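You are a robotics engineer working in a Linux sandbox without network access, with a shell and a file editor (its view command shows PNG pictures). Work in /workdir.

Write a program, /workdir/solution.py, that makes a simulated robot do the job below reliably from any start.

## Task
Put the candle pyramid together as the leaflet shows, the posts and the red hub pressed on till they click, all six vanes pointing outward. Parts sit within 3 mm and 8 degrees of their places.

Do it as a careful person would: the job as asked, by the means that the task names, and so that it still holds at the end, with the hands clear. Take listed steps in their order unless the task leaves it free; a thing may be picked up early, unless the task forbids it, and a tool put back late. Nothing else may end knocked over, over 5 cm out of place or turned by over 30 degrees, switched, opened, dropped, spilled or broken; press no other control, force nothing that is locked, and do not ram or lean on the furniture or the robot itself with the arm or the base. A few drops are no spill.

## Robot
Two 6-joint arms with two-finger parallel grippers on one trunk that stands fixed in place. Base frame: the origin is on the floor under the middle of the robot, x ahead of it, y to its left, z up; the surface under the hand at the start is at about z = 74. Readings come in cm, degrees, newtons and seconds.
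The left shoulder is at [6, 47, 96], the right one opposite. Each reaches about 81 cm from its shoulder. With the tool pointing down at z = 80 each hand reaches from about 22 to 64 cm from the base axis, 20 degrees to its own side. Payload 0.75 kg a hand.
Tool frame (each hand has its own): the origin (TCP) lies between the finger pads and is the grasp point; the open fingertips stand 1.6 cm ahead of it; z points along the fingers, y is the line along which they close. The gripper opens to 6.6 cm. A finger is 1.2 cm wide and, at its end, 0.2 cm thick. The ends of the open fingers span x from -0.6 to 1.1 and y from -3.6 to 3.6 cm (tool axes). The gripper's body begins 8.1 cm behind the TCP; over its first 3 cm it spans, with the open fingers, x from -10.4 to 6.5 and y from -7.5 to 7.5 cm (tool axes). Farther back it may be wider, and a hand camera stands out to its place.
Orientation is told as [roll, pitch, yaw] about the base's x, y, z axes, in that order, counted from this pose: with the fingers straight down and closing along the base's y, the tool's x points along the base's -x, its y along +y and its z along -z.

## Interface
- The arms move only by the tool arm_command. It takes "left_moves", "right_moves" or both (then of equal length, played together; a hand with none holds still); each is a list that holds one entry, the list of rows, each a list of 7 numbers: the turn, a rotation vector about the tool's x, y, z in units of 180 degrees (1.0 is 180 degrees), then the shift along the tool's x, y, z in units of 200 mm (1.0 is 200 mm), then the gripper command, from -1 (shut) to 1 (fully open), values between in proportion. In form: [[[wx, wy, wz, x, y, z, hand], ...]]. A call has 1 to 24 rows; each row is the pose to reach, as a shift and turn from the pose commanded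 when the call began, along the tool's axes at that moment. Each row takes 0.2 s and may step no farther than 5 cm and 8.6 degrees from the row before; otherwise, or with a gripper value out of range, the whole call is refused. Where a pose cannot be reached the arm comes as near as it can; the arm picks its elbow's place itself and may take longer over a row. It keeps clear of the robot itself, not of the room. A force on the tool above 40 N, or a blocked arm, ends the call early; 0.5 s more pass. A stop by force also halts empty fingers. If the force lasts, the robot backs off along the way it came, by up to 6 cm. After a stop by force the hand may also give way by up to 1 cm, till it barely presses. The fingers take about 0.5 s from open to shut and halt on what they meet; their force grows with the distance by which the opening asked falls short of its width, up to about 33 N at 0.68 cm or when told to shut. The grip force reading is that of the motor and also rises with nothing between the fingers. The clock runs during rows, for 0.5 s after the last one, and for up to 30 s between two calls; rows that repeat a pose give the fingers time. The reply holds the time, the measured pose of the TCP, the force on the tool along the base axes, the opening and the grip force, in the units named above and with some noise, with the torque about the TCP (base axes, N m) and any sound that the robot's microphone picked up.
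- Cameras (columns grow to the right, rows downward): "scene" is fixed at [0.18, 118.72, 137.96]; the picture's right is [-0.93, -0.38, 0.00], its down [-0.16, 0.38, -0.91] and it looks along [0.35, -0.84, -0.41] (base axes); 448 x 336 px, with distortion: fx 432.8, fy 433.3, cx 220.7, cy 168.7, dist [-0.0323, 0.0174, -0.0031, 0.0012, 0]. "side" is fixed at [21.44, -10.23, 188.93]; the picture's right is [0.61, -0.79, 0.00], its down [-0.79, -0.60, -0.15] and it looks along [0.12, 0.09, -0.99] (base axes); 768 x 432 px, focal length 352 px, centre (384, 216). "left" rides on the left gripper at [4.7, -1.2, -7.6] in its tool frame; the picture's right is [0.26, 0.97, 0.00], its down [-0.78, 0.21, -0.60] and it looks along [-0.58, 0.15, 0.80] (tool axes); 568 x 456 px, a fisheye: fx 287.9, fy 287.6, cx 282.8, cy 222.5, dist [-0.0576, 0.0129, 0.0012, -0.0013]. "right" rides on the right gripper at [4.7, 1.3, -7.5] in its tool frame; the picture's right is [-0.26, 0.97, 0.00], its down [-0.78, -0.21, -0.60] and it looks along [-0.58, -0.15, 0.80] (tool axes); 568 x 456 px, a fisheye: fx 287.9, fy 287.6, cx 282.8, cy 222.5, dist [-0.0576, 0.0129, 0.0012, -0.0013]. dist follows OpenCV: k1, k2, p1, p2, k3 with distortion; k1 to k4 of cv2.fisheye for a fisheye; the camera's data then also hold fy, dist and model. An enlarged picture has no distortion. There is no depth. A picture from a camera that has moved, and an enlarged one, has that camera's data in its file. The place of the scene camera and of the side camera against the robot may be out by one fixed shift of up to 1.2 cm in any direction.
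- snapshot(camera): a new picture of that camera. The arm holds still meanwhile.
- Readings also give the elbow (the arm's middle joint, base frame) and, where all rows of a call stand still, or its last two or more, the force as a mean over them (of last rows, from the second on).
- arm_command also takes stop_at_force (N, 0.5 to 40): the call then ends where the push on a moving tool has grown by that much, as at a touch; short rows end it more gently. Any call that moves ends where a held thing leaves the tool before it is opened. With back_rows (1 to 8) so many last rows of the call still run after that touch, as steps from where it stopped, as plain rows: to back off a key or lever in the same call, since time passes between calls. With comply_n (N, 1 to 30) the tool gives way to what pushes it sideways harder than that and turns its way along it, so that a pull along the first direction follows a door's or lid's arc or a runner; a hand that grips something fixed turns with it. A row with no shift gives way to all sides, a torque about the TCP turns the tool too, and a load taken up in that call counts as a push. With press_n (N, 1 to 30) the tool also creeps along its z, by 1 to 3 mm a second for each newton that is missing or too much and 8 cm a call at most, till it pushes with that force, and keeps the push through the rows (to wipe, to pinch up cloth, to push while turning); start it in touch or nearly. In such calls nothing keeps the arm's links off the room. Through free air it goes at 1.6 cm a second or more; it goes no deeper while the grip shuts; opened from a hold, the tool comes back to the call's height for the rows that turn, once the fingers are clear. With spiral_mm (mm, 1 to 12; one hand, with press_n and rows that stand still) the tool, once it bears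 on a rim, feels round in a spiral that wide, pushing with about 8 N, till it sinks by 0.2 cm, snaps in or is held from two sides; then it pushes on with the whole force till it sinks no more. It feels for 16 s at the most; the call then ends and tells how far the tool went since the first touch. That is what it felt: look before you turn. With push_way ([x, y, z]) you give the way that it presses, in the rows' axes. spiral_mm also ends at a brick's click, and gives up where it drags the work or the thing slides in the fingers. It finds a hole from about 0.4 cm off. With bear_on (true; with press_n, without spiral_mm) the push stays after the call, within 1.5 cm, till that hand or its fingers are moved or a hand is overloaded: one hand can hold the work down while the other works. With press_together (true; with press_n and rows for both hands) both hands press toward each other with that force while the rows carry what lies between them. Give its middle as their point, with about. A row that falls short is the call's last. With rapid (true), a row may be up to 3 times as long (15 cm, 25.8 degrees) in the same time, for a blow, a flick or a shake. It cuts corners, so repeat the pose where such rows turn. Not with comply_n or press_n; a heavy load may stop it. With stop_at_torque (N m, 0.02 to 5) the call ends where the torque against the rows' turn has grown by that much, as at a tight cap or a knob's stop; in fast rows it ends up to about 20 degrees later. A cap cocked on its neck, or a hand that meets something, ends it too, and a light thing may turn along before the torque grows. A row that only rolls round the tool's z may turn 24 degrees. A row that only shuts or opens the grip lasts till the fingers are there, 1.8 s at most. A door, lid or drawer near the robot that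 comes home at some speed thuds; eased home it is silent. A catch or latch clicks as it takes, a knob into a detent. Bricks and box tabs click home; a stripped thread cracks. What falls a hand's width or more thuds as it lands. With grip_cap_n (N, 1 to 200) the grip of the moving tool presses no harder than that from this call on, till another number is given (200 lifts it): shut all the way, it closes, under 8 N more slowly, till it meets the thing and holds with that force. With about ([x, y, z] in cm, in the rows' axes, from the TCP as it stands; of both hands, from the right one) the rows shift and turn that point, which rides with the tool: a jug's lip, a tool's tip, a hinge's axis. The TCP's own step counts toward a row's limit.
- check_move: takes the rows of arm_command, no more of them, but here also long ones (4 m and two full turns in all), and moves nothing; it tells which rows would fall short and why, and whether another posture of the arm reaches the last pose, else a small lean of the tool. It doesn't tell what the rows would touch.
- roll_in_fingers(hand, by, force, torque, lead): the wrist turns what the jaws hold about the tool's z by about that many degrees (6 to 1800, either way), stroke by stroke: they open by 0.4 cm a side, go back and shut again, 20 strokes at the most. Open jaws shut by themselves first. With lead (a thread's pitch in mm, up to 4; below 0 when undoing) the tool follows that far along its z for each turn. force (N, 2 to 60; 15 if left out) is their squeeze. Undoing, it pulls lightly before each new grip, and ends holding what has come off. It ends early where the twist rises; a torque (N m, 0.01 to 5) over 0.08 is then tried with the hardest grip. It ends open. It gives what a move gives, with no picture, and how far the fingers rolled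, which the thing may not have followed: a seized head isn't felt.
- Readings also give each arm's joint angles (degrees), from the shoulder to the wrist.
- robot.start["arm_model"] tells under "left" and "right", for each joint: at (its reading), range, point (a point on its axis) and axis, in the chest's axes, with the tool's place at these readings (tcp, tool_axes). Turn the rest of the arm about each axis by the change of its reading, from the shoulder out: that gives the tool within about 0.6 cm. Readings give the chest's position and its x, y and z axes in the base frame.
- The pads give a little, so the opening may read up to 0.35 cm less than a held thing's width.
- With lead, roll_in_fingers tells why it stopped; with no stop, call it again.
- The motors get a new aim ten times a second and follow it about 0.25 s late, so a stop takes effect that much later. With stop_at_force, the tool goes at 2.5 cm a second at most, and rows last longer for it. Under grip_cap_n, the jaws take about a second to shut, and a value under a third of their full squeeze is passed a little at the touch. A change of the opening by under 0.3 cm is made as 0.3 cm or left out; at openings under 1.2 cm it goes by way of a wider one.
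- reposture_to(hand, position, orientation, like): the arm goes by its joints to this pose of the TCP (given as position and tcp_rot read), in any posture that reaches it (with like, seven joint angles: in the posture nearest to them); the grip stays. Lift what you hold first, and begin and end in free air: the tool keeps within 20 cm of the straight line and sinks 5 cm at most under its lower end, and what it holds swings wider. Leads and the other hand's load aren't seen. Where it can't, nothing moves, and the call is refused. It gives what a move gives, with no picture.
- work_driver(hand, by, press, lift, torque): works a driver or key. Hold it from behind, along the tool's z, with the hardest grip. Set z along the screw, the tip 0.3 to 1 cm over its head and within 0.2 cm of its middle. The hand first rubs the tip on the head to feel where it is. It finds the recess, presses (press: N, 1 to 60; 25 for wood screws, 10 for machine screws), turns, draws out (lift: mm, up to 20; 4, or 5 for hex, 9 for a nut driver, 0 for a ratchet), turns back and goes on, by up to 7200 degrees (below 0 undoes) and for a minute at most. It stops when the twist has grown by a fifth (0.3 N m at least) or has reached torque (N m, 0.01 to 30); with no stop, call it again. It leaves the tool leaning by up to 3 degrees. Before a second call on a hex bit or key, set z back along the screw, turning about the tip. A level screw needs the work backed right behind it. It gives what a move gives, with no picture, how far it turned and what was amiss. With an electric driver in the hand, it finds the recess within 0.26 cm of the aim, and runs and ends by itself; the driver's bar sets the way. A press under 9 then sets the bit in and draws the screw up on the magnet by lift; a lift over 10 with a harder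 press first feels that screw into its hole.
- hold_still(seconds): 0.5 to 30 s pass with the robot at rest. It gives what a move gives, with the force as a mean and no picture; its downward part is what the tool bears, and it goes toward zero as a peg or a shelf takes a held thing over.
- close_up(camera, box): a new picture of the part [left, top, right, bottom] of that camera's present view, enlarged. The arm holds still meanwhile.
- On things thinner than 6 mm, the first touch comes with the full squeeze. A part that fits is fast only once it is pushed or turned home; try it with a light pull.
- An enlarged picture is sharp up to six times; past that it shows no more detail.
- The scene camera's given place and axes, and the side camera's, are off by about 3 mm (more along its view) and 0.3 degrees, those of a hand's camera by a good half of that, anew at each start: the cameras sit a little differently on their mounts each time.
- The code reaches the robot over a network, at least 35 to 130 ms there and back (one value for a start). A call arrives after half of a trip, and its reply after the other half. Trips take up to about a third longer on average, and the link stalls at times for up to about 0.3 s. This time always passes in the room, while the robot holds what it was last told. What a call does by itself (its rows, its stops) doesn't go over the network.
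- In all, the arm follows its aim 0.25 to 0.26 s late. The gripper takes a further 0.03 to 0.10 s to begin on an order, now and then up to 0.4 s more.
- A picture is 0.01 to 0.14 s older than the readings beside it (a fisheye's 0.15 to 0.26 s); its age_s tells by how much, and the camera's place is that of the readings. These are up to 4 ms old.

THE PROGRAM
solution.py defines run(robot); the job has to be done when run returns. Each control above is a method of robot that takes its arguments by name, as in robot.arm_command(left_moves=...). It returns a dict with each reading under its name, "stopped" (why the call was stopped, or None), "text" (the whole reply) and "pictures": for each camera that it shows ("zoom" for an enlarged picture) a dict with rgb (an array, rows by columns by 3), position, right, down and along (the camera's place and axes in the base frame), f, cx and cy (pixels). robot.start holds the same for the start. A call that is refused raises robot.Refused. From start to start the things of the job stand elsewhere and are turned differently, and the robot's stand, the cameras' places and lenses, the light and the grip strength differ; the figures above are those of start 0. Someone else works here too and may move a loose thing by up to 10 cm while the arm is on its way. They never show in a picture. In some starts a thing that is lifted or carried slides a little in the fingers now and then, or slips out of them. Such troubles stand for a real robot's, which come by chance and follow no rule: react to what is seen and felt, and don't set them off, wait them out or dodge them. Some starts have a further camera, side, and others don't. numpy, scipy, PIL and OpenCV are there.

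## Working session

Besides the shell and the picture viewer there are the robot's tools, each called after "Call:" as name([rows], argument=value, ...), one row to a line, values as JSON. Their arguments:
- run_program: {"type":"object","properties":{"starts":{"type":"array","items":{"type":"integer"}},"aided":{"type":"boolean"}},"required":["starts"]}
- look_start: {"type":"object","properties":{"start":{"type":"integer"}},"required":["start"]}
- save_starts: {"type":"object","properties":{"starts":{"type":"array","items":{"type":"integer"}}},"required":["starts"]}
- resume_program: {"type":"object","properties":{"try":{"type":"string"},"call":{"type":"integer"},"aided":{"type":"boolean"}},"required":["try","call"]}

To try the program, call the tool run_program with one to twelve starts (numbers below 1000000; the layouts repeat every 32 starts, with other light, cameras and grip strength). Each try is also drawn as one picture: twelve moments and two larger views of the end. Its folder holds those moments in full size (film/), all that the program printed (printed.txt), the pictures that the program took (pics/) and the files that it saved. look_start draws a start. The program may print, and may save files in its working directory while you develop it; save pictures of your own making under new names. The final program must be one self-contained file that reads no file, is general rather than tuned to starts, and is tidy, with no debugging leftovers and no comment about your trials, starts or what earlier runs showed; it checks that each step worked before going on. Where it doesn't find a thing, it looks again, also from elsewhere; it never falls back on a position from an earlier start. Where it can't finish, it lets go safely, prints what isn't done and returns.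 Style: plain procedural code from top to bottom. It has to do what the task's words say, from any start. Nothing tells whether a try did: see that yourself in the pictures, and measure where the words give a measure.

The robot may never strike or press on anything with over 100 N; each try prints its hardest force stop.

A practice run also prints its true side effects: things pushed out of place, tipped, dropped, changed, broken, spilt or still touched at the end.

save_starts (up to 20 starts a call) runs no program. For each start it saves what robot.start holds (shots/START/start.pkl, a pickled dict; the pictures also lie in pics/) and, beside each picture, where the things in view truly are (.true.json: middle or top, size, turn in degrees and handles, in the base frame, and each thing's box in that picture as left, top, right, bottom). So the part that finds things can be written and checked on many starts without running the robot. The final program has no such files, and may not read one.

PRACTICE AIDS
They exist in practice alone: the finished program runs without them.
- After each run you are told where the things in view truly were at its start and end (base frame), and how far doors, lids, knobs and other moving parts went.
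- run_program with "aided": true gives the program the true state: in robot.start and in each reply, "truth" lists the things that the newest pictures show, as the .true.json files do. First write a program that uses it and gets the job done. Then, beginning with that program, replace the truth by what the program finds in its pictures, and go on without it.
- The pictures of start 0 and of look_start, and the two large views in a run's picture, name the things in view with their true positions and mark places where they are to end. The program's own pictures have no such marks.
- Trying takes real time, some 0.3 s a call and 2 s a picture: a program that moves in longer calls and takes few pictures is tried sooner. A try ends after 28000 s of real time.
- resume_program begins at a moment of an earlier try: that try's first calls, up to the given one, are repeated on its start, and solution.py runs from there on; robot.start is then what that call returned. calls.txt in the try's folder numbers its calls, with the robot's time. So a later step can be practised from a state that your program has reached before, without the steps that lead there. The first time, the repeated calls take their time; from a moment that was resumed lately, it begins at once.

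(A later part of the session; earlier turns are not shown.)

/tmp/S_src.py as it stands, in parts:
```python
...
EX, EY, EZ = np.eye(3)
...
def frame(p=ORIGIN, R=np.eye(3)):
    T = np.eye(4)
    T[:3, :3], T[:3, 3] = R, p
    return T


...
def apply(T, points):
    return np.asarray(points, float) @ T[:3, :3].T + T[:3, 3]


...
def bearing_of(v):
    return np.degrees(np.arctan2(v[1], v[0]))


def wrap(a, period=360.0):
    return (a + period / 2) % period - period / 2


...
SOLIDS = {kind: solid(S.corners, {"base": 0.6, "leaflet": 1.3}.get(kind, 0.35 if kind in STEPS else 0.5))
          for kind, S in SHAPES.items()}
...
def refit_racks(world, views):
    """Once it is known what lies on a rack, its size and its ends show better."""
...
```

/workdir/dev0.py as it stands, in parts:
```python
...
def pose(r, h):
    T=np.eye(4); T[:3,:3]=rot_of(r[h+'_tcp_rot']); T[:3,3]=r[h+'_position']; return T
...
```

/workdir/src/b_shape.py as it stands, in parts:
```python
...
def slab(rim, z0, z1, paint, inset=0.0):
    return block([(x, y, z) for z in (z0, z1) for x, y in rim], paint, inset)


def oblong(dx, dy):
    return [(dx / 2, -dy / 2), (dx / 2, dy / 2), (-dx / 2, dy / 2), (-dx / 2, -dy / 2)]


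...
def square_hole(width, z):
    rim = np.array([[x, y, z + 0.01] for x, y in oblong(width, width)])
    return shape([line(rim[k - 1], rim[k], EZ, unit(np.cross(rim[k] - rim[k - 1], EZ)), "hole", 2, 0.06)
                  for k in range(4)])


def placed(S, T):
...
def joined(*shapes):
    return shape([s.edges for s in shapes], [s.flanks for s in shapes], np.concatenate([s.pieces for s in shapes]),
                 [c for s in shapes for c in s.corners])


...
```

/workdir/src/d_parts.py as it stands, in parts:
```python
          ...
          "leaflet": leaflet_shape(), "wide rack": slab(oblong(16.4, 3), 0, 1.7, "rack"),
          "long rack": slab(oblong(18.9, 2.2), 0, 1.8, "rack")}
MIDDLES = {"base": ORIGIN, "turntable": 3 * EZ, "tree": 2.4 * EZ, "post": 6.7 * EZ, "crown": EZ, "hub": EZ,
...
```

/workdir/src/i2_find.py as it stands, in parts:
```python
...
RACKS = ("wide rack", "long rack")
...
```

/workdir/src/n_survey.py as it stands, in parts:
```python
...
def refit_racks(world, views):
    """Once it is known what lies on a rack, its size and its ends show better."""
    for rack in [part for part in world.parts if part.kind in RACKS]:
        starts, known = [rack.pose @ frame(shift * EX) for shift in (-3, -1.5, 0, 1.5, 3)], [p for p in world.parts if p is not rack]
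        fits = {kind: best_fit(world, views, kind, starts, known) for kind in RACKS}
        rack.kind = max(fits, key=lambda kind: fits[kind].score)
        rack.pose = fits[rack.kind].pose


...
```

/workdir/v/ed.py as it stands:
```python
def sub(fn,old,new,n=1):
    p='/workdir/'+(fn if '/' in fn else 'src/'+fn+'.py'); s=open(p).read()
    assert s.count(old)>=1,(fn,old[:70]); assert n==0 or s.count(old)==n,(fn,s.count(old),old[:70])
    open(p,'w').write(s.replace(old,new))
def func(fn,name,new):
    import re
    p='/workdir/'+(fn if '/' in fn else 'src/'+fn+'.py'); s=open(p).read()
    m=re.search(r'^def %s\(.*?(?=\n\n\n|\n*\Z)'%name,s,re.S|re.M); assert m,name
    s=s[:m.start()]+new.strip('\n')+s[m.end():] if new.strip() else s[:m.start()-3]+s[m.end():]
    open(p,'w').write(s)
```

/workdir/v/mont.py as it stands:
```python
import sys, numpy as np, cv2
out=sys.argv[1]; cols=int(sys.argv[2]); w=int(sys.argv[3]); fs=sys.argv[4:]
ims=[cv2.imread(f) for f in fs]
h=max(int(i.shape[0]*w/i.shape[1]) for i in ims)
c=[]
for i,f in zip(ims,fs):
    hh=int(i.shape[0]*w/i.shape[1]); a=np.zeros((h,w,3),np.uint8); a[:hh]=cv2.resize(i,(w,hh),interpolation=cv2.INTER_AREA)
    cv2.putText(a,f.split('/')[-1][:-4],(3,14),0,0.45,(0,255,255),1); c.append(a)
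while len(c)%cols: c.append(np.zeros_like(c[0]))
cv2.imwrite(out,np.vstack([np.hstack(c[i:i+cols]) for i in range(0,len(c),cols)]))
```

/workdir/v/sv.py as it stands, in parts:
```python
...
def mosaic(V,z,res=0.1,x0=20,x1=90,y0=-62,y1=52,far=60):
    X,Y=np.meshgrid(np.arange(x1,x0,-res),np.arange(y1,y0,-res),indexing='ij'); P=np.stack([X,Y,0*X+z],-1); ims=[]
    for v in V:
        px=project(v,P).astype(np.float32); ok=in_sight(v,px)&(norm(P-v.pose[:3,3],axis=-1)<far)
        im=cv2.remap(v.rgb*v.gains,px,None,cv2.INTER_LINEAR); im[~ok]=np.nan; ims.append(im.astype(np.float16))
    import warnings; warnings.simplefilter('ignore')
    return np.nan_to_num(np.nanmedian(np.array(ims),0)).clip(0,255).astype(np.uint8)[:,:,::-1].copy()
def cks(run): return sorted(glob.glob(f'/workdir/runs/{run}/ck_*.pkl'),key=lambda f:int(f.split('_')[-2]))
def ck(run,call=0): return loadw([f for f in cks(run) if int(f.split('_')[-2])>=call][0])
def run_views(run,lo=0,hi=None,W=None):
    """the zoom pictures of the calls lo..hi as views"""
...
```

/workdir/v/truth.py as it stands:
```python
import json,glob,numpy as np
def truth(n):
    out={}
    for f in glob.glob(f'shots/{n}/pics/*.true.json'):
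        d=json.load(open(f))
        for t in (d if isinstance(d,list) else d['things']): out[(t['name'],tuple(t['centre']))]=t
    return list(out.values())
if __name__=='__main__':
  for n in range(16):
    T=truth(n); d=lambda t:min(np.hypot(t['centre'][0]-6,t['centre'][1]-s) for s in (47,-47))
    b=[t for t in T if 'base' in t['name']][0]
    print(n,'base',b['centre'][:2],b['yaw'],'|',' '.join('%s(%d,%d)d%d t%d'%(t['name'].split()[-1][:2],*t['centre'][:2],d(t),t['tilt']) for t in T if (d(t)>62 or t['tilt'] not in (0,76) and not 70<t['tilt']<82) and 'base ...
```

```bash
cd /workdir; W=150 v/L 040_start28 400 500 | grep -v "^$" | head -70
```

```text
[400 696s]     push 8 [-5. 12.] read [-15. -14.  -4.] [ 0.1 -0.2  0.2 -1.   0.5 -0. ] [-0.7 -0.4 11.5]
[401 696s]   d87 amiss hub 0.72/402 0.76/290 [ -5. -21.] h 6 lean 0.5
[402 697s]     push 11 [-0. 33.] read [-14. -13.  -5.] [ 0.2 -0.3  0.3 -1.1  0.2  0.1] [ 3.8  3.6 15.8]
[403 697s]   d88 amiss hub 0.73/405 0.77/290 [ -4. -20.] h 4 lean 0.7
[404 699s]     arm_command STOP=None ['heard: snap']
[404 699s]     push 14 [ 4. 52.] read [-24.  -6. -16.] [ 0.4 -0.3  0.6 -1.7 -0.1  0.1] [ 2.4  1.6 17.6]
[405 702s]     push 0 [0. 0.] read [-6. 11. -0.] [ 0.1  0.  -0.1  0.3 -0.   0. ] [3.4 2.7 1. ]
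[407 706s] place hub 1 open [6.6, 3.45] clicks 4 (88s)
[407 706s] next_way == vane cost 3.5 pick by 0 right tilt 51 w1.9/1.2 at [ 69. -31.] (1s)
[410 715s]   d89 fit vane r 0.82 n193 turn [-1.1 -1.3 -0.1] shift [-0.06 -0.11 -0.07] 0.0s
[412 717s]   d90 fit vane r 0.75 n387 turn [-0.1 -0.2 -0. ] shift [ 0.03  0.02 -0.01] 0.0s
[413 719s]     arm_command STOP=stopped in row 5 (right hand): the force on the tool passed its limit at 43 N (the readings are from after the []
[413 719s] follow: stopped in row 5 (right hand): the force on the tool passed its limit at 43 N (the readings are from after the stop); the commanded
[415 722s] pick vane False open [6.6, 3.87] clicks 4 (16s)
[415 722s] next_way == vane cost 4.0 pick by 0 right tilt 43 w1.9/1.2 at [ 61. -25.] (1s)
[417 725s]   d91 fit vane r 0.78 n207 turn [-0.9 -1.9 -0. ] shift [-0.17 -0.19  0.12] 0.1s
[419 727s]   d92 fit vane r 0.76 n412 turn [-0.1  0.1  0. ] shift [-0.02 -0.02  0.01] 0.1s
[420 729s]   settle [-3.  7.  2.] [-7. -1.  2.] -> [-3.  7.  2.] [-7. -1.  2.]
[421 731s]     shut 200 1.11 29.1
[422 733s] pick vane True open [6.6, 1.08] clicks 4 (14s)
[423 733s]   d93 fit vane r 0.63 n54 turn [-3.   1.6 -2. ] shift [-0.06 -0.03  0.06] 0.1s
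[423 733s] next_way == vane cost 7.8 pass by 0 w0.2 (1s)
[430 751s]   d94 fit vane l 0.87 n196 turn [-0.6  0.7  8.8] shift [-0.55  0.11  0.19] 0.1s
[432 753s]   d95 fit vane l 0.78 n376 turn [-0.9 -0.6  0.9] shift [-0.05 -0.08 -0.08] 0.0s
[434 756s]   settle [ 3. -5. 15.] [1. 0. 3.] -> [  6. -11.   8.] [-4.  3. -0.]
[435 758s]     shut 200 0.09 28.9
[437 763s] hand_over vane True open [0.09, 2.49] clicks 4 (40s)
[438 763s]   d96 fit vane l 0.81 n160 turn [ 1.5  0.5 -1. ] shift [ 0.06 -0.15  0.1 ] 0.0s
[438 763s] next_way == vane cost 4.4 pass by 0 w1.2 (0s)
[447 787s]   d97 fit vane r 0.86 n151 turn [ 1.2 -0.3  0.1] shift [-0.38  0.21 -0.18] 0.1s
[449 789s]   d98 fit vane r 0.73 n293 turn [-0.3  1.2  0.3] shift [-0.01 -0.01  0.08] 0.0s
[450 791s]   settle [  7. -11.  -1.] [-4. -4. -0.] -> [  7. -11.  -1.] [-4. -4. -0.]
[451 792s]     shut 200 1.08 28.7
[453 797s] hand_over vane True open [1.68, 1.08] clicks 4 (49s)
[454 797s]   d99 fit vane r 0.80 n149 turn [-0.  -0.7  1. ] shift [ 0.01  0.   -0.17] 0.0s
[454 797s] next_way == vane cost 0.6 place by 0 tilt 29 (0s)
[460 806s]   d101 seat vane 2 0.88/314 [ -5.  18. 370.] [ 0.3 -0.7 -0.4]
[463 809s]   d103 seat vane 2 0.87/308 [-10. -30. 162.] [-0.9  1.2 -0.1]
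[469 816s]   d104 amiss vane 0.85/292 0.74/105 [-11.  10.] h 73 lean 2.1
[475 824s]   d105 amiss vane 0.80/327 0.79/162 [ 5. -5.] h 3 lean 2.3
[475 824s] sits_well vane True (2s)
[475 824s] place vane True open [6.57, 2.49] clicks 4 (50s)
[475 824s] next_way == vane cost 3.4 pick by 0 right tilt 51 w1.9/1.2 at [ 69. -31.] (0s)
[477 830s]   d106 fit vane r 0.83 n193 turn [ 0.1  0.2 -0. ] shift [-0.02 -0.03  0.02] 0.0s
[479 832s]   d107 fit vane r 0.75 n386 turn [-0.1  0.1 -0. ] shift [-0.01 -0.02  0.  ] 0.0s
[483 838s]   settle [ -74.  124. -119.] [-12.  -4.  10.] -> [ -73.  116. -120.] [ 6. -4.  9.]
[484 840s] pick vane False open [6.57, 3.9] clicks 4 (20s)
[484 840s] next_way == vane cost 4.4 pick by 0 right tilt 51 w1.9/1.2 at [ 69. -31.] (0s)
[486 842s]   d108 fit vane r 0.79 n194 turn [ 0.1 -0.2  0. ] shift [ 0.    0.04 -0.03] 0.0s
[488 844s]   d109 fit vane r 0.68 n383 turn [ 0.1 -0.4 -0.1] shift [ 0.05  0.02 -0.02] 0.0s
[489 846s]   settle [ -87.  155. -124.] [-14.  -8.  16.] -> [ -87.  155. -124.] [-14.  -8.  16.]
[490 849s] pick vane False open [6.57, 3.9] clicks 4 (11s)
[490 849s] next_way == vane cost 4.5 pick by 0 right tilt 37 w1.9/1.2 at [ 69. -31.] (0s)
[492 851s]   d110 fit vane r 0.83 n200 turn [-0.2  0.7  0.2] shift [-0.04 -0.01  0.04] 0.0s
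[494 853s]   d111 fit vane r 0.77 n400 turn [ 0.1 -0.3 -0. ] shift [ 0.01 -0.   -0.01] 0.0s
[495 855s]     arm_command STOP=stopped in row 5 (right hand): the force on the tool passed its limit at 40 N (the readings are from after the []
[495 855s] follow: stopped in row 5 (right hand): the force on the tool passed its limit at 40 N (the readings are from after the stop); the commanded
[497 858s] pick vane False open [6.57, 3.9] clicks 4 (12s)
[497 858s] next_way == vane cost 5.3 pick by 0 right tilt 47 w0.2/0.2 at [ 68. -42.] (1s)
[499 863s]   d112 fit vane r 0.76 n193 turn [0.5 0.5 0. ] shift [-0.03 -0.07 -0.04] 0.0s
```

```bash
cd /workdir; W=150 v/L 040_start28 545 600 | head -60
```

```text
[545 946s]   d126 amiss vane 0.79/266 0.81/65 [-1.  4.] h 67 lean 0.3
[551 955s]   d127 amiss vane 0.77/302 0.85/179 [ 5. 23.] h 3 lean 2.5
[551 955s] sits_well vane True (2s)
[551 955s] place vane True open [2.49, 6.6] clicks 4 (59s)
[551 955s] next_way == vane cost 3.3 pick by 0 right tilt 51 w1.9/1.2 at [ 69. -31.] (0s)
[553 959s]   d128 fit vane r 0.83 n193 turn [-0.1  0.1  0. ] shift [-0.04 -0.04 -0.02] 0.0s
[555 961s]   d129 fit vane r 0.61 n387 turn [0.2 0.2 0.1] shift [ 0.06  0.05 -0.02] 0.1s
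[559 967s]   settle [ -72.  114. -129.] [-12.  -5.  12.] -> [ -78.  110. -129.] [-15.  -7.  16.]
[560 970s] pick vane False open [2.49, 3.9] clicks 4 (17s)
[560 970s] next_way == vane cost 3.9 pick by 0 right tilt 37 w1.9/1.2 at [ 69. -31.] (0s)
[562 972s]   d130 fit vane r 0.82 n198 turn [-0.2  0.  -0. ] shift [-0.01 -0.01  0.07] 0.0s
[564 974s]   d131 fit vane r 0.78 n398 turn [-0.1 -0.1 -0. ] shift [ 0.01 -0.01 -0.  ] 0.1s
[565 976s]     arm_command STOP=stopped in row 5 (right hand): the force on the tool passed its limit at 40 N (the readings are from after the []
[565 976s] follow: stopped in row 5 (right hand): the force on the tool passed its limit at 40 N (the readings are from after the stop); the commanded
[567 979s] pick vane False open [2.49, 3.93] clicks 4 (13s)
[567 979s] next_way == vane cost 4.3 pick by 0 right tilt 51 w1.9/1.2 at [ 69. -31.] (0s)
[569 981s]   d132 fit vane r 0.80 n194 turn [ 0.  -0.1 -0.2] shift [-0.03 -0.07 -0.06] 0.0s
[571 984s]   d133 fit vane r 0.66 n381 turn [-0.2  0.3  0.2] shift [0.05 0.03 0.02] 0.1s
[575 990s]   settle [-70. 207. -69.] [-17.  -8.  14.] -> [-74. 207. -67.] [-10.  -8.  14.]
[576 992s] pick vane False open [2.49, 3.93] clicks 4 (18s)
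[576 992s] next_way == vane cost 4.9 pick by 0 right tilt 37 w1.9/1.2 at [ 69. -31.] (0s)
[578 994s]   d134 fit vane r 0.83 n194 turn [ 1.1 -0.9  5.1] shift [-0.14 -0.26  0.02] 0.1s
[580 996s]   d135 fit vane r 0.69 n376 turn [ 0.3 -0.7 -0. ] shift [ 0.04  0.01 -0.05] 0.1s
[584 1002s]   settle [ -60.  101. -118.] [-13.  -5.  12.] -> [ -58.   93. -116.] [ 5. -5. 13.]
[585 1004s] pick vane False open [2.49, 3.93] clicks 4 (17s)
[585 1004s] next_way == vane cost 5.7 pick by 0 right tilt 53 w1.9/1.2 at [ 68. -31.] (0s)
[587 1007s]   d136 fit vane r 0.82 n195 turn [-0.3  0.5  0. ] shift [-0.05 -0.04  0.03] 0.0s
[589 1010s]   d137 fit vane r 0.45 n384 turn [ 0.  0. -0.] shift [-0. -0.  0.] 0.1s
[590 1012s]   settle [ -73.  159. -114.] [-16.  -8.  20.] -> [ -73.  159. -114.] [-16.  -8.  20.]
[591 1014s] pick vane False open [2.49, 3.93] clicks 4 (13s)
[591 1014s] next_way == vane cost 5.8 pick by 0 right tilt 38 w1.9/1.2 at [ 68. -31.] (1s)
[594 1022s]   d138 fit vane r 0.84 n202 turn [-1.3  0.8 -6.6] shift [-0.4  0.4  0. ] 0.1s
[596 1024s]   d139 fit vane r 0.83 n408 turn [-0. -0.  0.] shift [-0.01 -0.   -0.01] 0.1s
[598 1027s]   settle [ 10.  74. -67.] [-29.  -8.  15.] -> [ 13.  76. -66.] [-12.  -7.  16.]
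[599 1029s] pick vane False open [2.49, 3.93] clicks 4 (17s)
[599 1029s] next_way == vane cost 3.8 pick by 0 right tilt 54 w1.6/1.2 at [ 68. -31.] (0s)
```

```bash
cd /workdir; cd runs/040_start28; python3 /workdir/v/mont.py /workdir/v/a.png 3 520 d089* d090* d107* d133* d135* d139*; ls film | head -20
```

```text
00_0s.png
01_55s.png
02_92s.png
03_181s.png
04_281s.png
05_392s.png
06_602s.png
07_789s.png
08_977s.png
09_1205s.png
10_1417s.png
11_1757s.png
```

View /workdir/v/a.png

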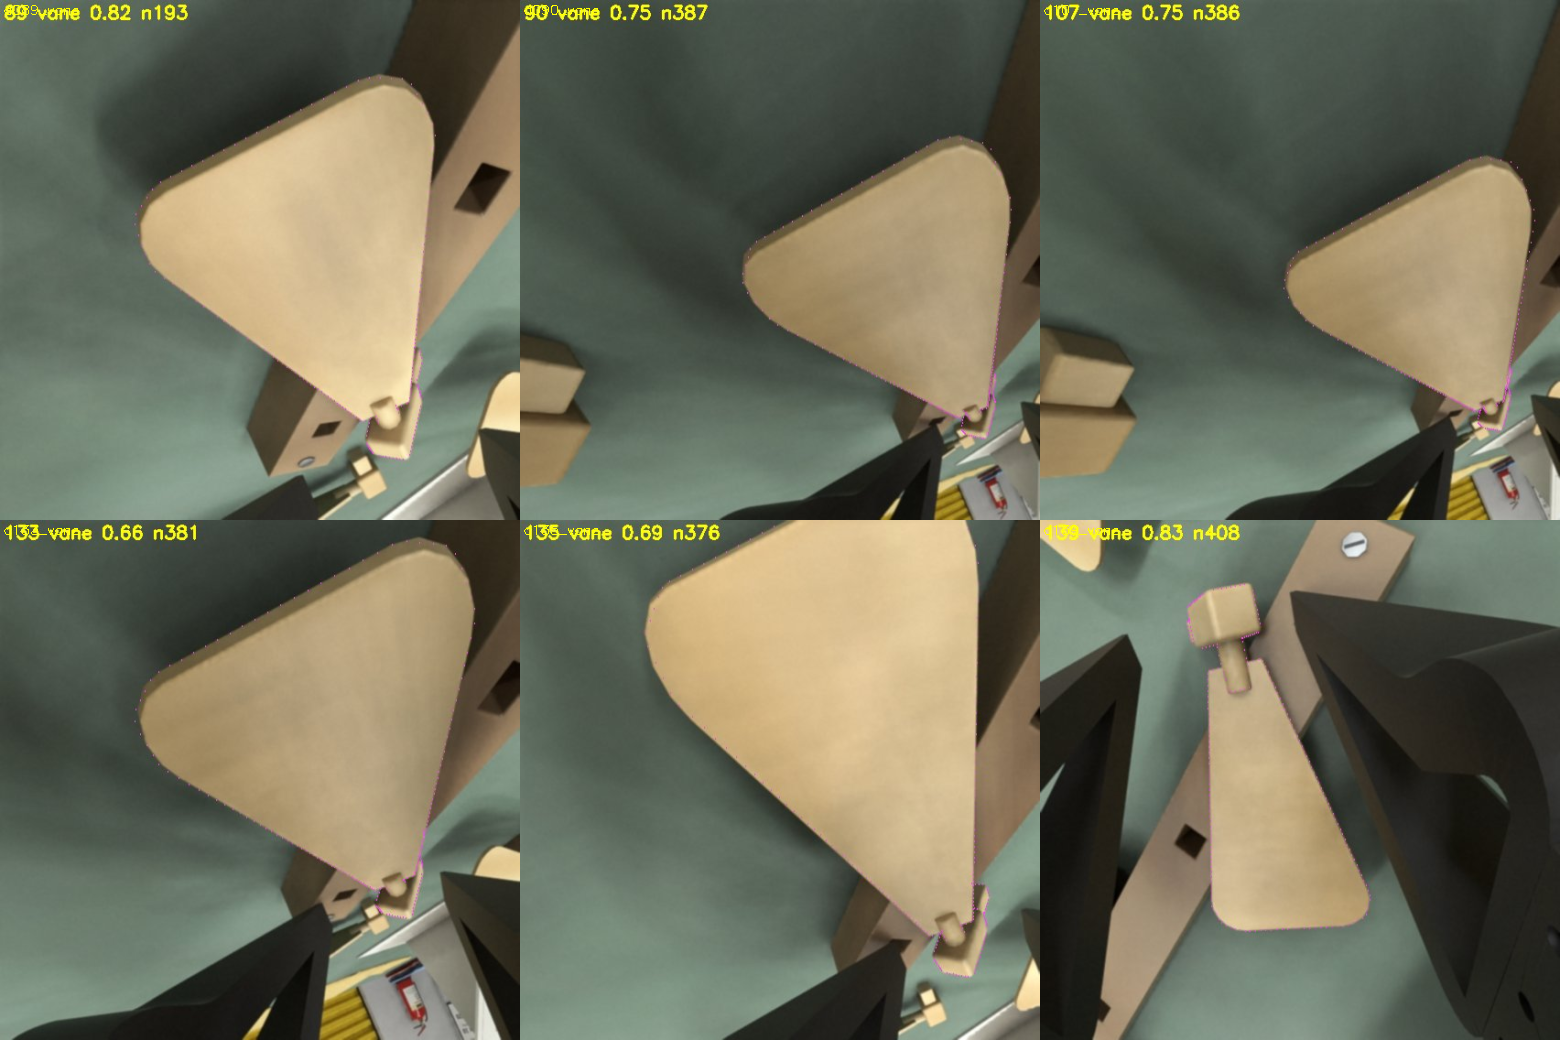

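```bash
cd /workdir; grep " : " runs/040_start28/log.txt | cut -c1-100 | head -12; cat > /tmp/t.py <<'E'
from sv import *
W,V=run_views('040_start28')
im=mosaic(V,W.table+1.7,0.05,35,90,-56,-10)
for p in W.parts:
    if p.kind in RACKS+('vane','leaflet'):
        for c in SOLIDS[p.kind].bodies:
            P=apply(p.pose,c); px=np.c_[(-10-P[:,1])/0.05,(90-P[:,0])/0.05].astype(np.int32)
            cv2.polylines(im,[cv2.convexHull(px)],True,(255,0,255) if p.kind!='vane' else (0,255,255),1)
cv2.imwrite('v/a.png',im)
E
./py /tmp/t.py
```

```text
[76 136s]   : base [54.  -1.8 76.3] [0. 0. 1.]
[76 136s]   : leaflet [77.9  3.6 74. ] [0. 0. 1.]
[76 136s]   : wide rack [48.2 17.7 73.9] [-0. -0.  1.]
[76 136s]   : wide rack [45.9 31.9 74. ] [-0. -0.  1.]
[76 136s]   : wide rack [ 44.2 -36.1  73.9] [ 0. -0.  1.]
[76 136s]   : long rack [ 62.6 -18.7  73.9] [-0. -0.  1.]
[76 136s]   : long rack [ 55.1 -33.2  74. ] [-0.  0.  1.]
[76 136s]   : turntable [65.2 18.9 75.8] [-0.01 -0.    1.  ]
[76 136s]   : tree [38.4 13.2 74.9] [0.01 0.01 1.  ]
[76 136s]   : tree [52.9 25.2 74.9] [ 0.01 -0.    1.  ]
[76 136s]   : tree [39.6 39.  75. ] [0. 0. 1.]
[76 136s]   : post [45.9 37.1 75.7] [ 0. -0.  1.]
```

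View /workdir/v/a.png

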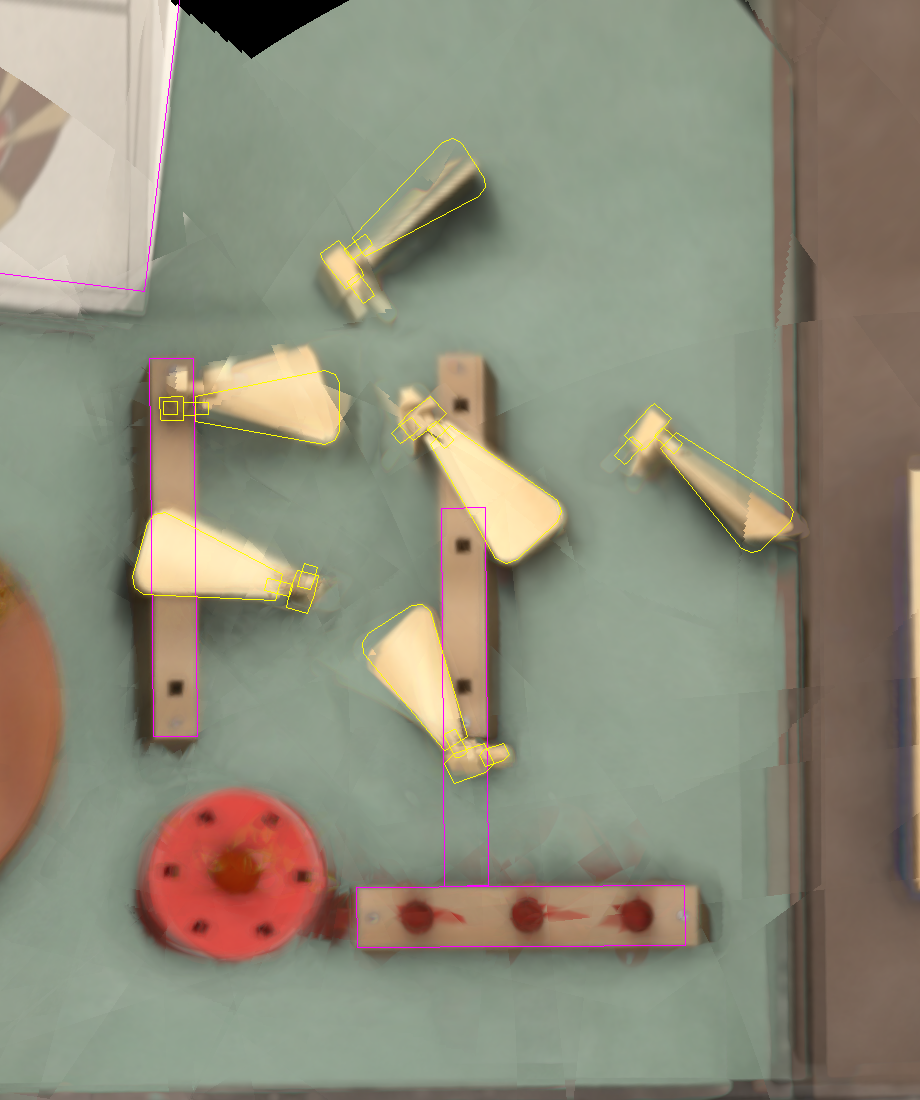

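```bash
cd /workdir; cat v/truth.py | head -20; ls runs/040_start28 | grep -v "^d\|^ck_"; cat > v/t26.py <<'E'
from sv import *
from multiprocessing import Pool
def report(W):
    c=sorted((p.pose[:2,3] for p in W.parts if p.kind=='candle'),key=lambda p:p[1])[1]
    return ' '.join('%s(%.1f,%.1f,%d)'%(p.kind[0],*(p.pose[:2,3]-c),wrap(bearing_of(p.pose[:3,0]),180)) for p in sorted((p for p in W.parts if p.kind in RACKS),key=lambda p:(p.kind,p.pose[1,3])))
def job(run):
    W=ck(run); a=report(W)
    if len(sys.argv)>1:
        W,V=run_views(run,W=W); t=time.time(); refit_racks(W,V); b=report(W)
        return '%s %s %.0fs'%(run,b,time.time()-t)
    return run+' '+a
if __name__=='__main__':
    runs=[os.path.basename(r) for r in sorted(glob.glob('runs/03[89]_start*')+glob.glob('runs/040_start*')) if cks(os.path.basename(r)) and int(cks(os.path.basename(r))[0].split('_')[-2])<200]
    print('\n'.join(Pool(8).map(job,runs)))
E
./py v/t26.py
```

```text
import json,glob,numpy as np
def truth(n):
    out={}
    for f in glob.glob(f'shots/{n}/pics/*.true.json'):
        d=json.load(open(f))
        for t in (d if isinstance(d,list) else d['things']): out[(t['name'],tuple(t['centre']))]=t
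    return list(out.values())
if __name__=='__main__':
  for n in range(16):
    T=truth(n); d=lambda t:min(np.hypot(t['centre'][0]-6,t['centre'][1]-s) for s in (47,-47))
    b=[t for t in T if 'base' in t['name']][0]
    print(n,'base',b['centre'][:2],b['yaw'],'|',' '.join('%s(%d,%d)d%d t%d'%(t['name'].split()[-1][:2],*t['centre'][:2],d(t),t['tilt']) for t in T if (d(t)>62 or t['tilt'] not in (0,76) and not 70<t['tilt']<82) and 'base' not in t['name']), '|',{k:sum(k in t['name'] for t in T) for k in ('vane','tree','candle','post','hub')}.values().__repr__()[12:-1])
calls.txt
film
film.png
log.txt
looks.txt
pics
printed.txt
solution.py
039_start16 l(17.0,3.0,0) l(18.7,17.5,0) w(-0.0,-0.2,89) w(5.0,53.9,0) w(2.8,68.2,-89)
039_start17 l(18.5,3.1,0) l(18.5,17.6,0) w(-0.1,-0.2,89) w(4.7,54.1,0) w(2.5,68.3,-89)
039_start18 l(18.4,2.7,-1) l(18.7,17.2,0) w(-0.0,0.2,88) w(5.0,53.8,0) w(3.4,68.0,89)
039_start19 l(18.5,3.0,0) l(18.6,17.5,0) w(-0.0,-0.1,89) w(5.2,54.1,0) w(3.0,68.3,89)
039_start20 l(18.5,2.9,0) l(18.6,17.4,0) w(-0.0,-0.2,89) w(4.5,54.0,0) w(2.8,68.2,89)
039_start21 l(18.5,2.8,0) l(18.7,17.3,0) w(0.0,-0.2,89) w(5.1,53.9,0) w(3.0,68.1,89)
039_start22 l(18.5,2.9,0) l(18.6,17.4,0) w(0.0,-0.3,89) w(4.6,54.1,0) w(3.0,67.8,89)
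039_start23 l(18.6,2.8,0) l(18.9,17.3,0) w(0.1,0.2,89) w(5.5,54.0,0) w(3.5,68.2,89)
039_start24 l(18.5,2.6,-1) l(18.8,17.1,-1) w(-0.0,0.3,88) w(5.4,53.9,-1) w(4.0,68.3,88)
039_start25 l(18.5,2.9,0) l(18.5,17.4,0) w(0.0,-0.3,89) w(4.4,53.9,0) w(2.6,68.2,89)
039_start26 l(18.6,2.8,0) l(18.7,17.3,0) w(0.0,-0.3,89) w(4.8,54.0,0) w(3.1,68.2,89)
039_start27 l(18.4,3.0,0) l(18.5,17.5,0) w(-0.1,-0.3,89) w(5.0,54.0,0) w(2.5,68.2,-89)
040_start28 l(10.9,3.1,0) l(18.4,17.6,0) w(-0.1,0.3,-89) w(4.0,54.0,0) w(1.7,68.2,-89)
040_start29 l(18.5,2.7,-1) l(18.8,17.2,-1) w(-0.1,0.3,88) w(5.3,54.0,-1) w(3.7,68.2,88)
040_start30 l(18.5,3.1,0) l(18.3,17.6,0) w(0.0,-0.3,-89) w(4.4,54.1,0) w(2.0,68.3,-89)
040_start31 l(18.4,3.0,0) l(18.5,17.5,0) w(-0.0,0.0,89) w(4.7,54.2,0) w(3.2,68.5,89)
040_start35 l(18.5,3.0,0) l(18.5,17.5,0) w(-0.0,0.3,89) w(4.3,54.0,0) w(2.6,68.2,89)
040_start41 l(18.5,2.9,0) l(18.6,17.4,0) w(0.1,0.2,89) w(4.8,53.9,0) w(2.5,68.1,-89)
040_start50 l(18.5,2.7,0) l(18.8,17.2,0) w(-0.0,0.2,89) w(5.5,53.9,0) w(3.3,68.1,89)
040_start53 l(18.5,2.8,0) l(18.7,17.3,0) w(-0.0,0.3,89) w(4.7,53.9,0) w(3.0,68.1,89)
040_start54 l(18.5,2.9,0) l(18.6,17.4,0) w(0.0,0.3,89) w(4.6,54.1,0) w(3.0,68.5,89)
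040_start56 l(18.6,2.6,-1) l(18.8,17.1,-1) w(-0.0,-0.3,88) w(5.4,54.0,-1) w(3.9,68.2,88)
040_start57 l(18.5,2.9,0) l(18.8,17.4,0) w(-0.0,-0.2,89) w(4.5,54.0,0) w(2.7,68.2,89)
040_start58 l(18.6,2.8,0) l(18.7,17.3,0) w(0.1,-0.3,89) w(4.8,53.9,0) w(3.2,68.1,89)
```

```bash
cd /workdir; cat > /tmp/e.py <<'E'
from ed import *
sub('n_survey','''        starts, known = [rack.pose @ frame(shift * EX) for shift in (-3, -1.5, 0, 1.5, 3)], [p for p in world.parts if p is not rack]
''','''        starts = [rack.pose @ frame(shift * EX) for shift in sorted(np.arange(-9, 9.1, 1.2), key=abs)]
        known = [part for part in world.parts if part is not rack]
''')
sub('d_parts','''"long rack": slab(oblong(18.9, 2.2), 0, 1.8, "rack")}''','''"long rack": joined(slab(oblong(18.9, 2.2), 0, 1.8, "rack"), *[placed(square_hole(0.71, 1.8), frame(x * EX)) for x in (-7, 0, 7)])}''')
E
./py /tmp/e.py; ./py v/t26.py 1; cat src/b_shape.py | sed -n 1,150p
```

```text
039_start16 l(18.5,3.0,0) l(18.7,17.5,0) w(-0.0,-0.1,89) w(4.5,54.0,0) w(2.8,68.2,-89) 104s
039_start17 l(18.5,3.1,0) l(18.4,17.6,0) w(-0.1,0.4,89) w(4.7,54.1,0) w(2.5,68.3,-89) 98s
039_start18 l(18.4,2.7,-1) l(18.7,17.2,0) w(-0.0,0.2,88) w(5.0,53.8,0) w(3.4,68.1,89) 88s
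039_start19 l(18.5,3.0,0) l(18.6,17.4,0) w(-0.0,-0.1,89) w(5.2,54.1,0) w(3.0,68.3,89) 97s
039_start20 l(18.5,2.9,0) l(18.6,17.4,0) w(-0.0,-0.2,-89) w(4.9,54.0,0) w(2.8,68.2,89) 98s
039_start21 l(18.5,2.8,0) l(18.7,17.3,0) w(0.0,-0.2,89) w(5.3,53.9,0) w(3.0,68.1,89) 99s
039_start22 l(18.5,2.9,0) l(18.6,17.4,0) w(0.0,-0.3,89) w(4.6,54.1,0) w(3.0,68.3,89) 100s
039_start23 l(18.6,2.8,0) l(18.8,17.3,0) w(0.1,0.2,89) w(5.5,54.0,0) w(3.5,68.2,89) 97s
039_start24 l(18.5,2.6,-1) l(18.8,17.1,-1) w(-0.0,0.3,88) w(5.4,53.9,-1) w(4.0,68.3,88) 96s
039_start25 l(18.5,2.9,0) l(18.5,17.4,0) w(0.0,-0.3,89) w(4.4,53.9,0) w(2.6,68.1,89) 92s
039_start26 l(18.6,2.8,0) l(18.7,17.3,0) w(0.1,-0.3,89) w(4.8,54.0,0) w(3.1,68.2,89) 92s
039_start27 l(18.4,3.0,0) l(18.5,17.5,0) w(-0.1,-0.3,89) w(4.9,54.0,0) w(2.5,68.2,-89) 94s
040_start28 l(18.4,3.1,0) l(18.4,17.6,0) w(-0.1,0.2,-89) w(3.7,54.0,0) w(1.7,68.2,-89) 100s
040_start29 l(18.5,2.7,-1) l(18.8,17.2,-1) w(-0.1,0.3,88) w(5.3,54.0,-1) w(3.7,68.2,88) 102s
040_start30 l(18.5,3.2,0) l(18.4,17.6,0) w(0.0,0.3,-89) w(4.4,54.1,0) w(2.0,68.3,-89) 98s
040_start31 l(18.4,3.0,0) l(18.5,17.5,0) w(-0.0,0.0,89) w(4.8,54.2,0) w(3.2,68.5,89) 85s
040_start35 l(18.5,3.0,0) l(18.5,17.5,0) w(-0.0,0.3,89) w(4.3,54.0,0) w(2.6,68.2,89) 111s
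040_start41 l(18.6,2.9,0) l(18.6,17.4,0) w(0.1,0.2,89) w(4.3,53.9,0) w(2.4,68.1,-89) 105s
040_start50 l(18.5,2.7,0) l(18.8,17.2,0) w(-0.0,0.2,89) w(5.4,53.9,0) w(3.3,68.1,89) 102s
040_start53 l(18.5,2.8,0) l(18.7,17.3,0) w(-0.0,-0.3,89) w(5.1,53.9,0) w(3.0,68.1,89) 103s
040_start54 l(18.6,2.9,0) l(18.6,17.4,0) w(0.0,0.3,89) w(4.7,54.1,0) w(3.0,68.5,89) 103s
040_start56 l(18.6,2.6,-1) l(18.8,17.1,-1) w(-0.0,-0.3,88) w(5.4,54.0,-1) w(3.9,68.2,88) 99s
040_start57 l(18.5,2.9,0) l(18.5,17.4,0) w(-0.0,-0.2,89) w(4.5,54.0,0) w(2.7,68.2,89) 98s
040_start58 l(18.6,2.8,0) l(18.7,17.3,0) w(0.1,0.1,89) w(4.8,53.9,0) w(3.2,68.1,89) 97s


# ------------------------------------------------------------------ shapes
# A shape holds sample points on its edges, on the flanks of its turned pieces (whose outline
# depends on the eye), and convex pieces that hide what lies behind them.

SPACING = 0.22
SIDES = 12


def piece(corners):
    """The planes of a convex piece, filled up to a fixed number."""
    planes = np.unique(ConvexHull(corners).equations.round(4), axis=0)
    return np.vstack([planes, np.tile(planes[0], (SIDES + 4 - len(planes), 1))])


def edge_rows(points, tangents, first, second, paint, sharp):
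    """Rows of point, tangent, the normals of both faces, paint and whether it shows as a crease."""
    columns = [np.broadcast_to(a, points.shape) for a in (points, tangents, first, second)]
    return np.hstack(columns + [np.tile([PAINTS.index(paint), sharp], (len(points), 1))])


def circle(radius, z, first, second, paint, sharp, spacing=SPACING):
    """A circular edge; the normals are given by their radial and axial parts."""
    count = int(np.clip(6.3 * round(radius, 1) / spacing, 16, 150))
    a = (np.arange(count) + 0.5) * 2 * np.pi / count
    out = np.stack([np.cos(a), np.sin(a), 0 * a], 1)
    normals = [out * n[0] + EZ * n[1] for n in (first, second)]
    return edge_rows(out * radius + EZ * z, np.cross(EZ, out), *normals, paint, sharp)


def shape(edges=(), flanks=(), pieces=(), corners=()):
    return Record(edges=np.vstack([np.zeros((0, 14)), *edges]), flanks=np.vstack([np.zeros((0, 9)), *flanks]),
                  pieces=np.array(pieces).reshape(-1, SIDES + 4, 4), corners=list(corners))


def turned(profile, paint, creases=()):
    """A body turned about z; the profile lists (radius, z) from the bottom up."""
    profile = np.array(profile, float)
    steps = np.diff(profile, axis=0)
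    normals = unit(np.stack([steps[:, 1], -steps[:, 0]], 1))
    edges, flanks, corners = [], [], []
    for k, (radius, z) in enumerate(profile):
        if 0 < k < len(steps) and radius > 0.03 and np.linalg.det(steps[k - 1:k + 1]) > 0:
            edges.append(circle(radius, z, normals[k - 1], normals[k], paint, k in creases))
    for (r0, z0), (r1, z1) in zip(profile, profile[1:]):
        if z1 - z0 > 0.01:
            count = max(1, round(np.hypot(r1 - r0, z1 - z0) / SPACING))
            for s in (np.arange(count) + 0.5) / count:
                flanks.append([0, 0, z0 + s * (z1 - z0), 0, 0, 1, r0 + s * (r1 - r0), (r1 - r0) / (z1 - z0),
                               PAINTS.index(paint)])
            corners.append(np.array([polar(max(r, 0.02), a, z) for r, z in ((r0, z0), (r1, z1))
                                     for a in np.arange(SIDES) * 360 / SIDES]))
    return shape(edges, flanks, [piece(c) for c in corners], corners)


def line(a, b, first, second, paint, sharp, inset=0.0):
    count = max(1, round(norm(b - a) / SPACING * 1.5))
    s = inset + (np.arange(count) + 0.5) / count * (norm(b - a) - 2 * inset)
    return edge_rows(a + s[:, None] * unit(b - a), unit(b - a), first, second, paint, sharp)


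def block(corners, paint, inset=0.0):
    """The convex body of the corners."""
    corners = np.array(corners, float)
    hull, edges = ConvexHull(corners), []
    for k, (face, neighbours) in enumerate(zip(hull.simplices, hull.neighbors)):
        for other in neighbours[neighbours > k]:
            if angle(hull.equations[k, :3], hull.equations[other, :3]) > 3:
                a, b = corners[np.intersect1d(face, hull.simplices[other])]
                edges.append(line(a, b, hull.equations[k, :3], hull.equations[other, :3], paint, False, inset))
    return shape(edges, [], [piece(corners * 0.97 + corners.mean(0) * 0.03)], [corners])


def slab(rim, z0, z1, paint, inset=0.0):
    return block([(x, y, z) for z in (z0, z1) for x, y in rim], paint, inset)


def oblong(dx, dy):
    return [(dx / 2, -dy / 2), (dx / 2, dy / 2), (-dx / 2, dy / 2), (-dx / 2, -dy / 2)]


def round_hole(radius, z):
    return shape([circle(radius, z + 0.01, (0, 1), (1, 0), "hole", 2, 0.1)])


def square_hole(width, z):
    rim = np.array([[x, y, z + 0.01] for x, y in oblong(width, width)])
    return shape([line(rim[k - 1], rim[k], EZ, unit(np.cross(rim[k] - rim[k - 1], EZ)), "hole", 2, 0.06)
                  for k in range(4)])


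def placed(S, T):
    R = T[:3, :3]
    edges, flanks = S.edges.copy(), S.flanks.copy()
    edges[:, :12] = (edges[:, :12].reshape(-1, 3) @ R.T).reshape(-1, 12)
    flanks[:, :6] = (flanks[:, :6].reshape(-1, 3) @ R.T).reshape(-1, 6)
    edges[:, :3] += T[:3, 3]
    flanks[:, :3] += T[:3, 3]
    return Record(edges=edges, flanks=flanks, pieces=S.pieces @ inv(T), corners=[apply(T, c) for c in S.corners])


def joined(*shapes):
    return shape([s.edges for s in shapes], [s.flanks for s in shapes], np.concatenate([s.pieces for s in shapes]),
                 [c for s in shapes for c in s.corners])


def around(S, radius, count, first=0.0):
    return joined(*[placed(S, spin((first + 360 * k / count) * EZ) @ frame(radius * EX)) for k in range(count)])


def hidden(points, eye, pieces):
    """Which points have a piece between them and the eye."""
    if not len(pieces) or not len(points):
        return np.zeros(len(points), bool)
    planes = pieces.astype(np.float32)
    at_eye = planes[..., :3] @ eye.astype(np.float32) + planes[..., 3]
    rays = (points - eye).astype(np.float32)
    slope = (rays @ planes[..., :3].reshape(-1, 3).T).reshape(len(points), *at_eye.shape)
    slope[slope == 0] = 1e-9
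    t = -at_eye / slope
    enter = np.where(slope < 0, t, 0).max(2)
    leave = np.where(slope > 0, t, 1).min(2)
    return (enter < np.minimum(leave, 1 - 0.03 / norm(rays, axis=1, keepdims=True))).any(1)


def outline(S, eye):
    """The edges that may show from the eye: points, tangents, outward ways, paints, kinds.

    Kind 0 has the paint on its inner side alone, 1 is a crease, 2 the rim of a hole."""
    P, D, A, B = (S.edges[:, k:k + 3] for k in (0, 3, 6, 9))
    sight = unit(eye - P)
    a, b = (A * sight).sum(1), (B * sight).sum(1)
    rim = S.edges[:, 13] == 2
    border = (a * b < 0) & ~rim
    crease = (np.minimum(a, b) > 0.25) & (S.edges[:, 13] == 1)
    show = border | crease | (rim & (a > 0.15))
    rows = [np.hstack([P, D, np.where(rim[:, None], B, A + B), S.edges[:, 12:13],
                       (crease + 2 * rim)[:, None]])[show]]
    C, Z, radius, slope = S.flanks[:, :3], S.flanks[:, 3:6], S.flanks[:, 6:7], S.flanks[:, 7:8]
    height = ((eye - C) * Z).sum(1, keepdims=True)
    across = eye - C - height * Z
    cos = (radius + slope * height) / np.maximum(norm(across, axis=1, keepdims=True), 1e-6)
    for sign in (1, -1):
        out = cos * unit(across) + sign * np.sqrt(np.maximum(1 - cos ** 2, 0)) * np.cross(Z, unit(across))
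        rows.append(np.hstack([C + radius * out, unit(Z + slope * out), out - slope * Z, S.flanks[:, 8:],
                               0 * cos])[abs(cos[:, 0]) < 0.98])
    return np.vstack(rows)
```

```bash
cd /workdir; W=170 v/L 040_start41 158 210; echo; W=170 v/L 040_start58 150 190;
```

```text
[163 284s]   d26 amiss tree 0.74/366 0.73/75 [-3.  4.] h 48 lean 1.6
[169 292s]   d27 amiss tree 0.75/463 0.74/99 [-2.  8.] h 3 lean 1.6
[169 292s] sits_well tree True (2s)
[169 292s] place tree True open [3.35, 6.6] clicks 0 (58s)
[169 292s] next_way == tree cost 12.5 pick by 0 right tilt 55 w1.7/1.7 at [64. -1.] (0s)
[172 304s]   d28 fit tree r 0.74 n120 turn [0.2 0.4 0. ] shift [ 0.07  0.06 -0.  ] 0.0s
[174 306s]   d29 fit tree r 0.74 n242 turn [ 0.3 -0.8 -0. ] shift [-0.03 -0.01  0.02] 0.0s
[175 307s]   settle [5. 4. 3.] [-7. -6.  5.] -> [5. 4. 3.] [-7. -6.  5.]
[176 310s]     shut 10 2.06 9.1
[177 312s] pick tree True open [3.35, 2.06] clicks 0 (20s)
[178 312s]   d30 fit tree r 0.74 n121 turn [-0.3  0.5 -0. ] shift [-0.03  0.13  0.01] 0.0s
[178 312s] next_way == tree cost 2.4 place by 0 tilt 55 (0s)
[179 316s]     arm_command STOP=stopped in row 9 (right hand): the held thing left the tool; the commanded pose is now the measured one ['heard: thud']
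[179 316s] follow: stopped in row 9 (right hand): the held thing left the tool; the commanded pose is now the measured one [  3.86  -8.03  -6.06 -63.7  -12.78  90.31]
[179 316s] go failed right [40.37 46.7  50.39 -1.69 43.05 -3.28] [ 36.51  54.73  56.45  62.01  55.83 -93.58]
[179 316s] place tree False open [3.35, 0.0] clicks 0 (4s)
[180 316s]   d31 fit tree r 0.10 n75 turn [ 1.2 -1.   0.1] shift [ 0.69 -0.61  0.4 ] 0.3s
[195 337s]   d32 fit base r 0.77 n1374 turn [ 0.   0.1 -0.2] shift [ 0.02  0.01 -0.04] 0.3s
[195 337s]   d33 fit turntable r 0.78 n1026 turn [-0.1  0.1  0. ] shift [ 0.01  0.01 -0.04] 1.7s
[195 337s]   d34 fit tree r 0.76 n262 turn [0.2 0.1 0. ] shift [ 0.02  0.   -0.05] 0.1s
[195 337s]   d35 fit tree r 0.03 n217 turn [-0.2  0.1  0. ] shift [ 0.06 -0.08 -0.03] 0.0s
[195 337s]   d36 fit tree r 0.78 n183 turn [ 0.1 -0.   0. ] shift [ 0.05  0.02 -0.03] 0.0s
[195 337s]   d37 fit vane r 0.85 n750 turn [ 0.9  1.7 -0.2] shift [0. 0. 0.] 0.1s
[195 337s]   d38 fit vane r 0.88 n497 turn [-0.3  3.7  0.1] shift [ 0.03 -0.12 -0.  ] 0.1s
[195 337s]   d39 fit vane r 0.77 n869 turn [-0.3  1.5  0.1] shift [ 0.01 -0.02 -0.04] 0.1s
[195 337s] take_stock True views 4  (1s)
[195 337s] look_for_lost parts 25 (32s)
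[195 337s] next_way == tree NO WAY (1s)
[206 356s]   d40 fit base r 0.83 n1016 turn [0.1 0.  0.3] shift [-0.06  0.02 -0.04] 0.3s
[206 356s]   d41 fit turntable r 0.77 n744 turn [ 0.2  0.2 -0.4] shift [ 0.02 -0.   -0.02] 1.3s
[206 356s]   d42 fit tree r 0.74 n194 turn [ 0.1 -0.2  0. ] shift [ 0.03 -0.   -0.02] 0.0s
[206 356s]   d43 fit tree r 0.76 n489 turn [0.5 0.  0.8] shift [ 0.03  0.03 -0.05] 0.1s
[206 356s]   d44 fit tree r 0.73 n116 turn [ 0.5 -0.5 -0. ] shift [ 0.05 -0.01 -0.  ] 0.0s
[206 356s]   d45 fit vane r 0.82 n833 turn [-0.  -0.5  0.3] shift [ 0.02  0.04 -0.02] 0.1s
[206 356s]   d46 fit vane r 0.89 n556 turn [0.2 0.1 0. ] shift [-0.04  0.09  0.  ] 0.1s
[206 356s]   d47 fit vane r 0.85 n767 turn [-0.   0.2  0.1] shift [-0.02  0.02 -0.01] 0.1s
[206 356s] take_stock True views 4  (0s)
[206 356s] look_for_lost parts 25 (29s)
[206 356s] next_way == tree NO WAY (2s)

[150 257s]   d23 seat tree 2 0.81/423 [ 33. -18. 333.] [ 0.9 -0.8 -0. ]
[153 260s]   d25 seat tree 2 0.81/420 [-19.   3. 191.] [-0.2  0.1  0. ]
[158 265s]   d26 amiss tree 0.80/397 0.80/72 [-5. -1.] h 51 lean 1.2
[164 273s]   d27 amiss tree 0.80/461 0.79/80 [  7. -22.] h 0 lean 0.7
[164 273s] sits_well tree True (3s)
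[164 273s] place tree True open [6.59, 3.61] clicks 0 (45s)
[164 273s] next_way == tree cost 3.7 pick by 0 left tilt 65 w1.7/1.7 at [34. -5.] (2s)
[169 285s]   d28 fit tree l 0.72 n125 turn [-0.8 -0.3  0. ] shift [ 0.03 -0.07 -0.05] 0.0s
[171 286s]   d29 fit tree l 0.68 n250 turn [-0.4 -0.3  0. ] shift [ 0.02 -0.05 -0.03] 0.1s
[172 288s]   settle [-11.  -2.   1.] [-2.  5.  3.] -> [-11.  -2.   1.] [-2.  5.  3.]
[173 291s]     shut 10 1.87 9.0
[174 294s] pick tree True open [1.87, 3.61] clicks 0 (23s)
[175 294s]   d30 fit tree l 0.69 n119 turn [1.9 1.3 0. ] shift [-0.05  0.04  0.01] 0.0s
[175 294s] next_way == tree cost 2.7 place by 30 tilt 67 (0s)
[177 299s]   d31 fit turntable r 0.73 n462 turn [ 0.  -0.1 -0.4] shift [ 0.01  0.11 -0.03] 0.2s
[179 301s]   d32 fit turntable r 0.73 n921 turn [ 0.  -0.1 -0. ] shift [-0.02 -0.02 -0.02] 0.2s
[180 303s]   settle [-2. -2.  3.] [-7. -9.  1.] -> [-2. -2.  3.] [-7. -9.  1.]
[181 305s]     shut 200 0.36 32.8
[185 312s]   d33 fit turntable r 0.70 n468 turn [ 0.2 -0.1 -1. ] shift [-0.09  0.06 -0.  ] 0.2s
[185 312s] swing turntable 30 True (29s)
[186 312s]   d34 fit tree l 0.70 n109 turn [-0.   0.1  0. ] shift [-0.23 -0.01  0.13] 0.1s
[186 312s] next_way == tree cost 0.7 place by 0 tilt 67 (0s)
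```

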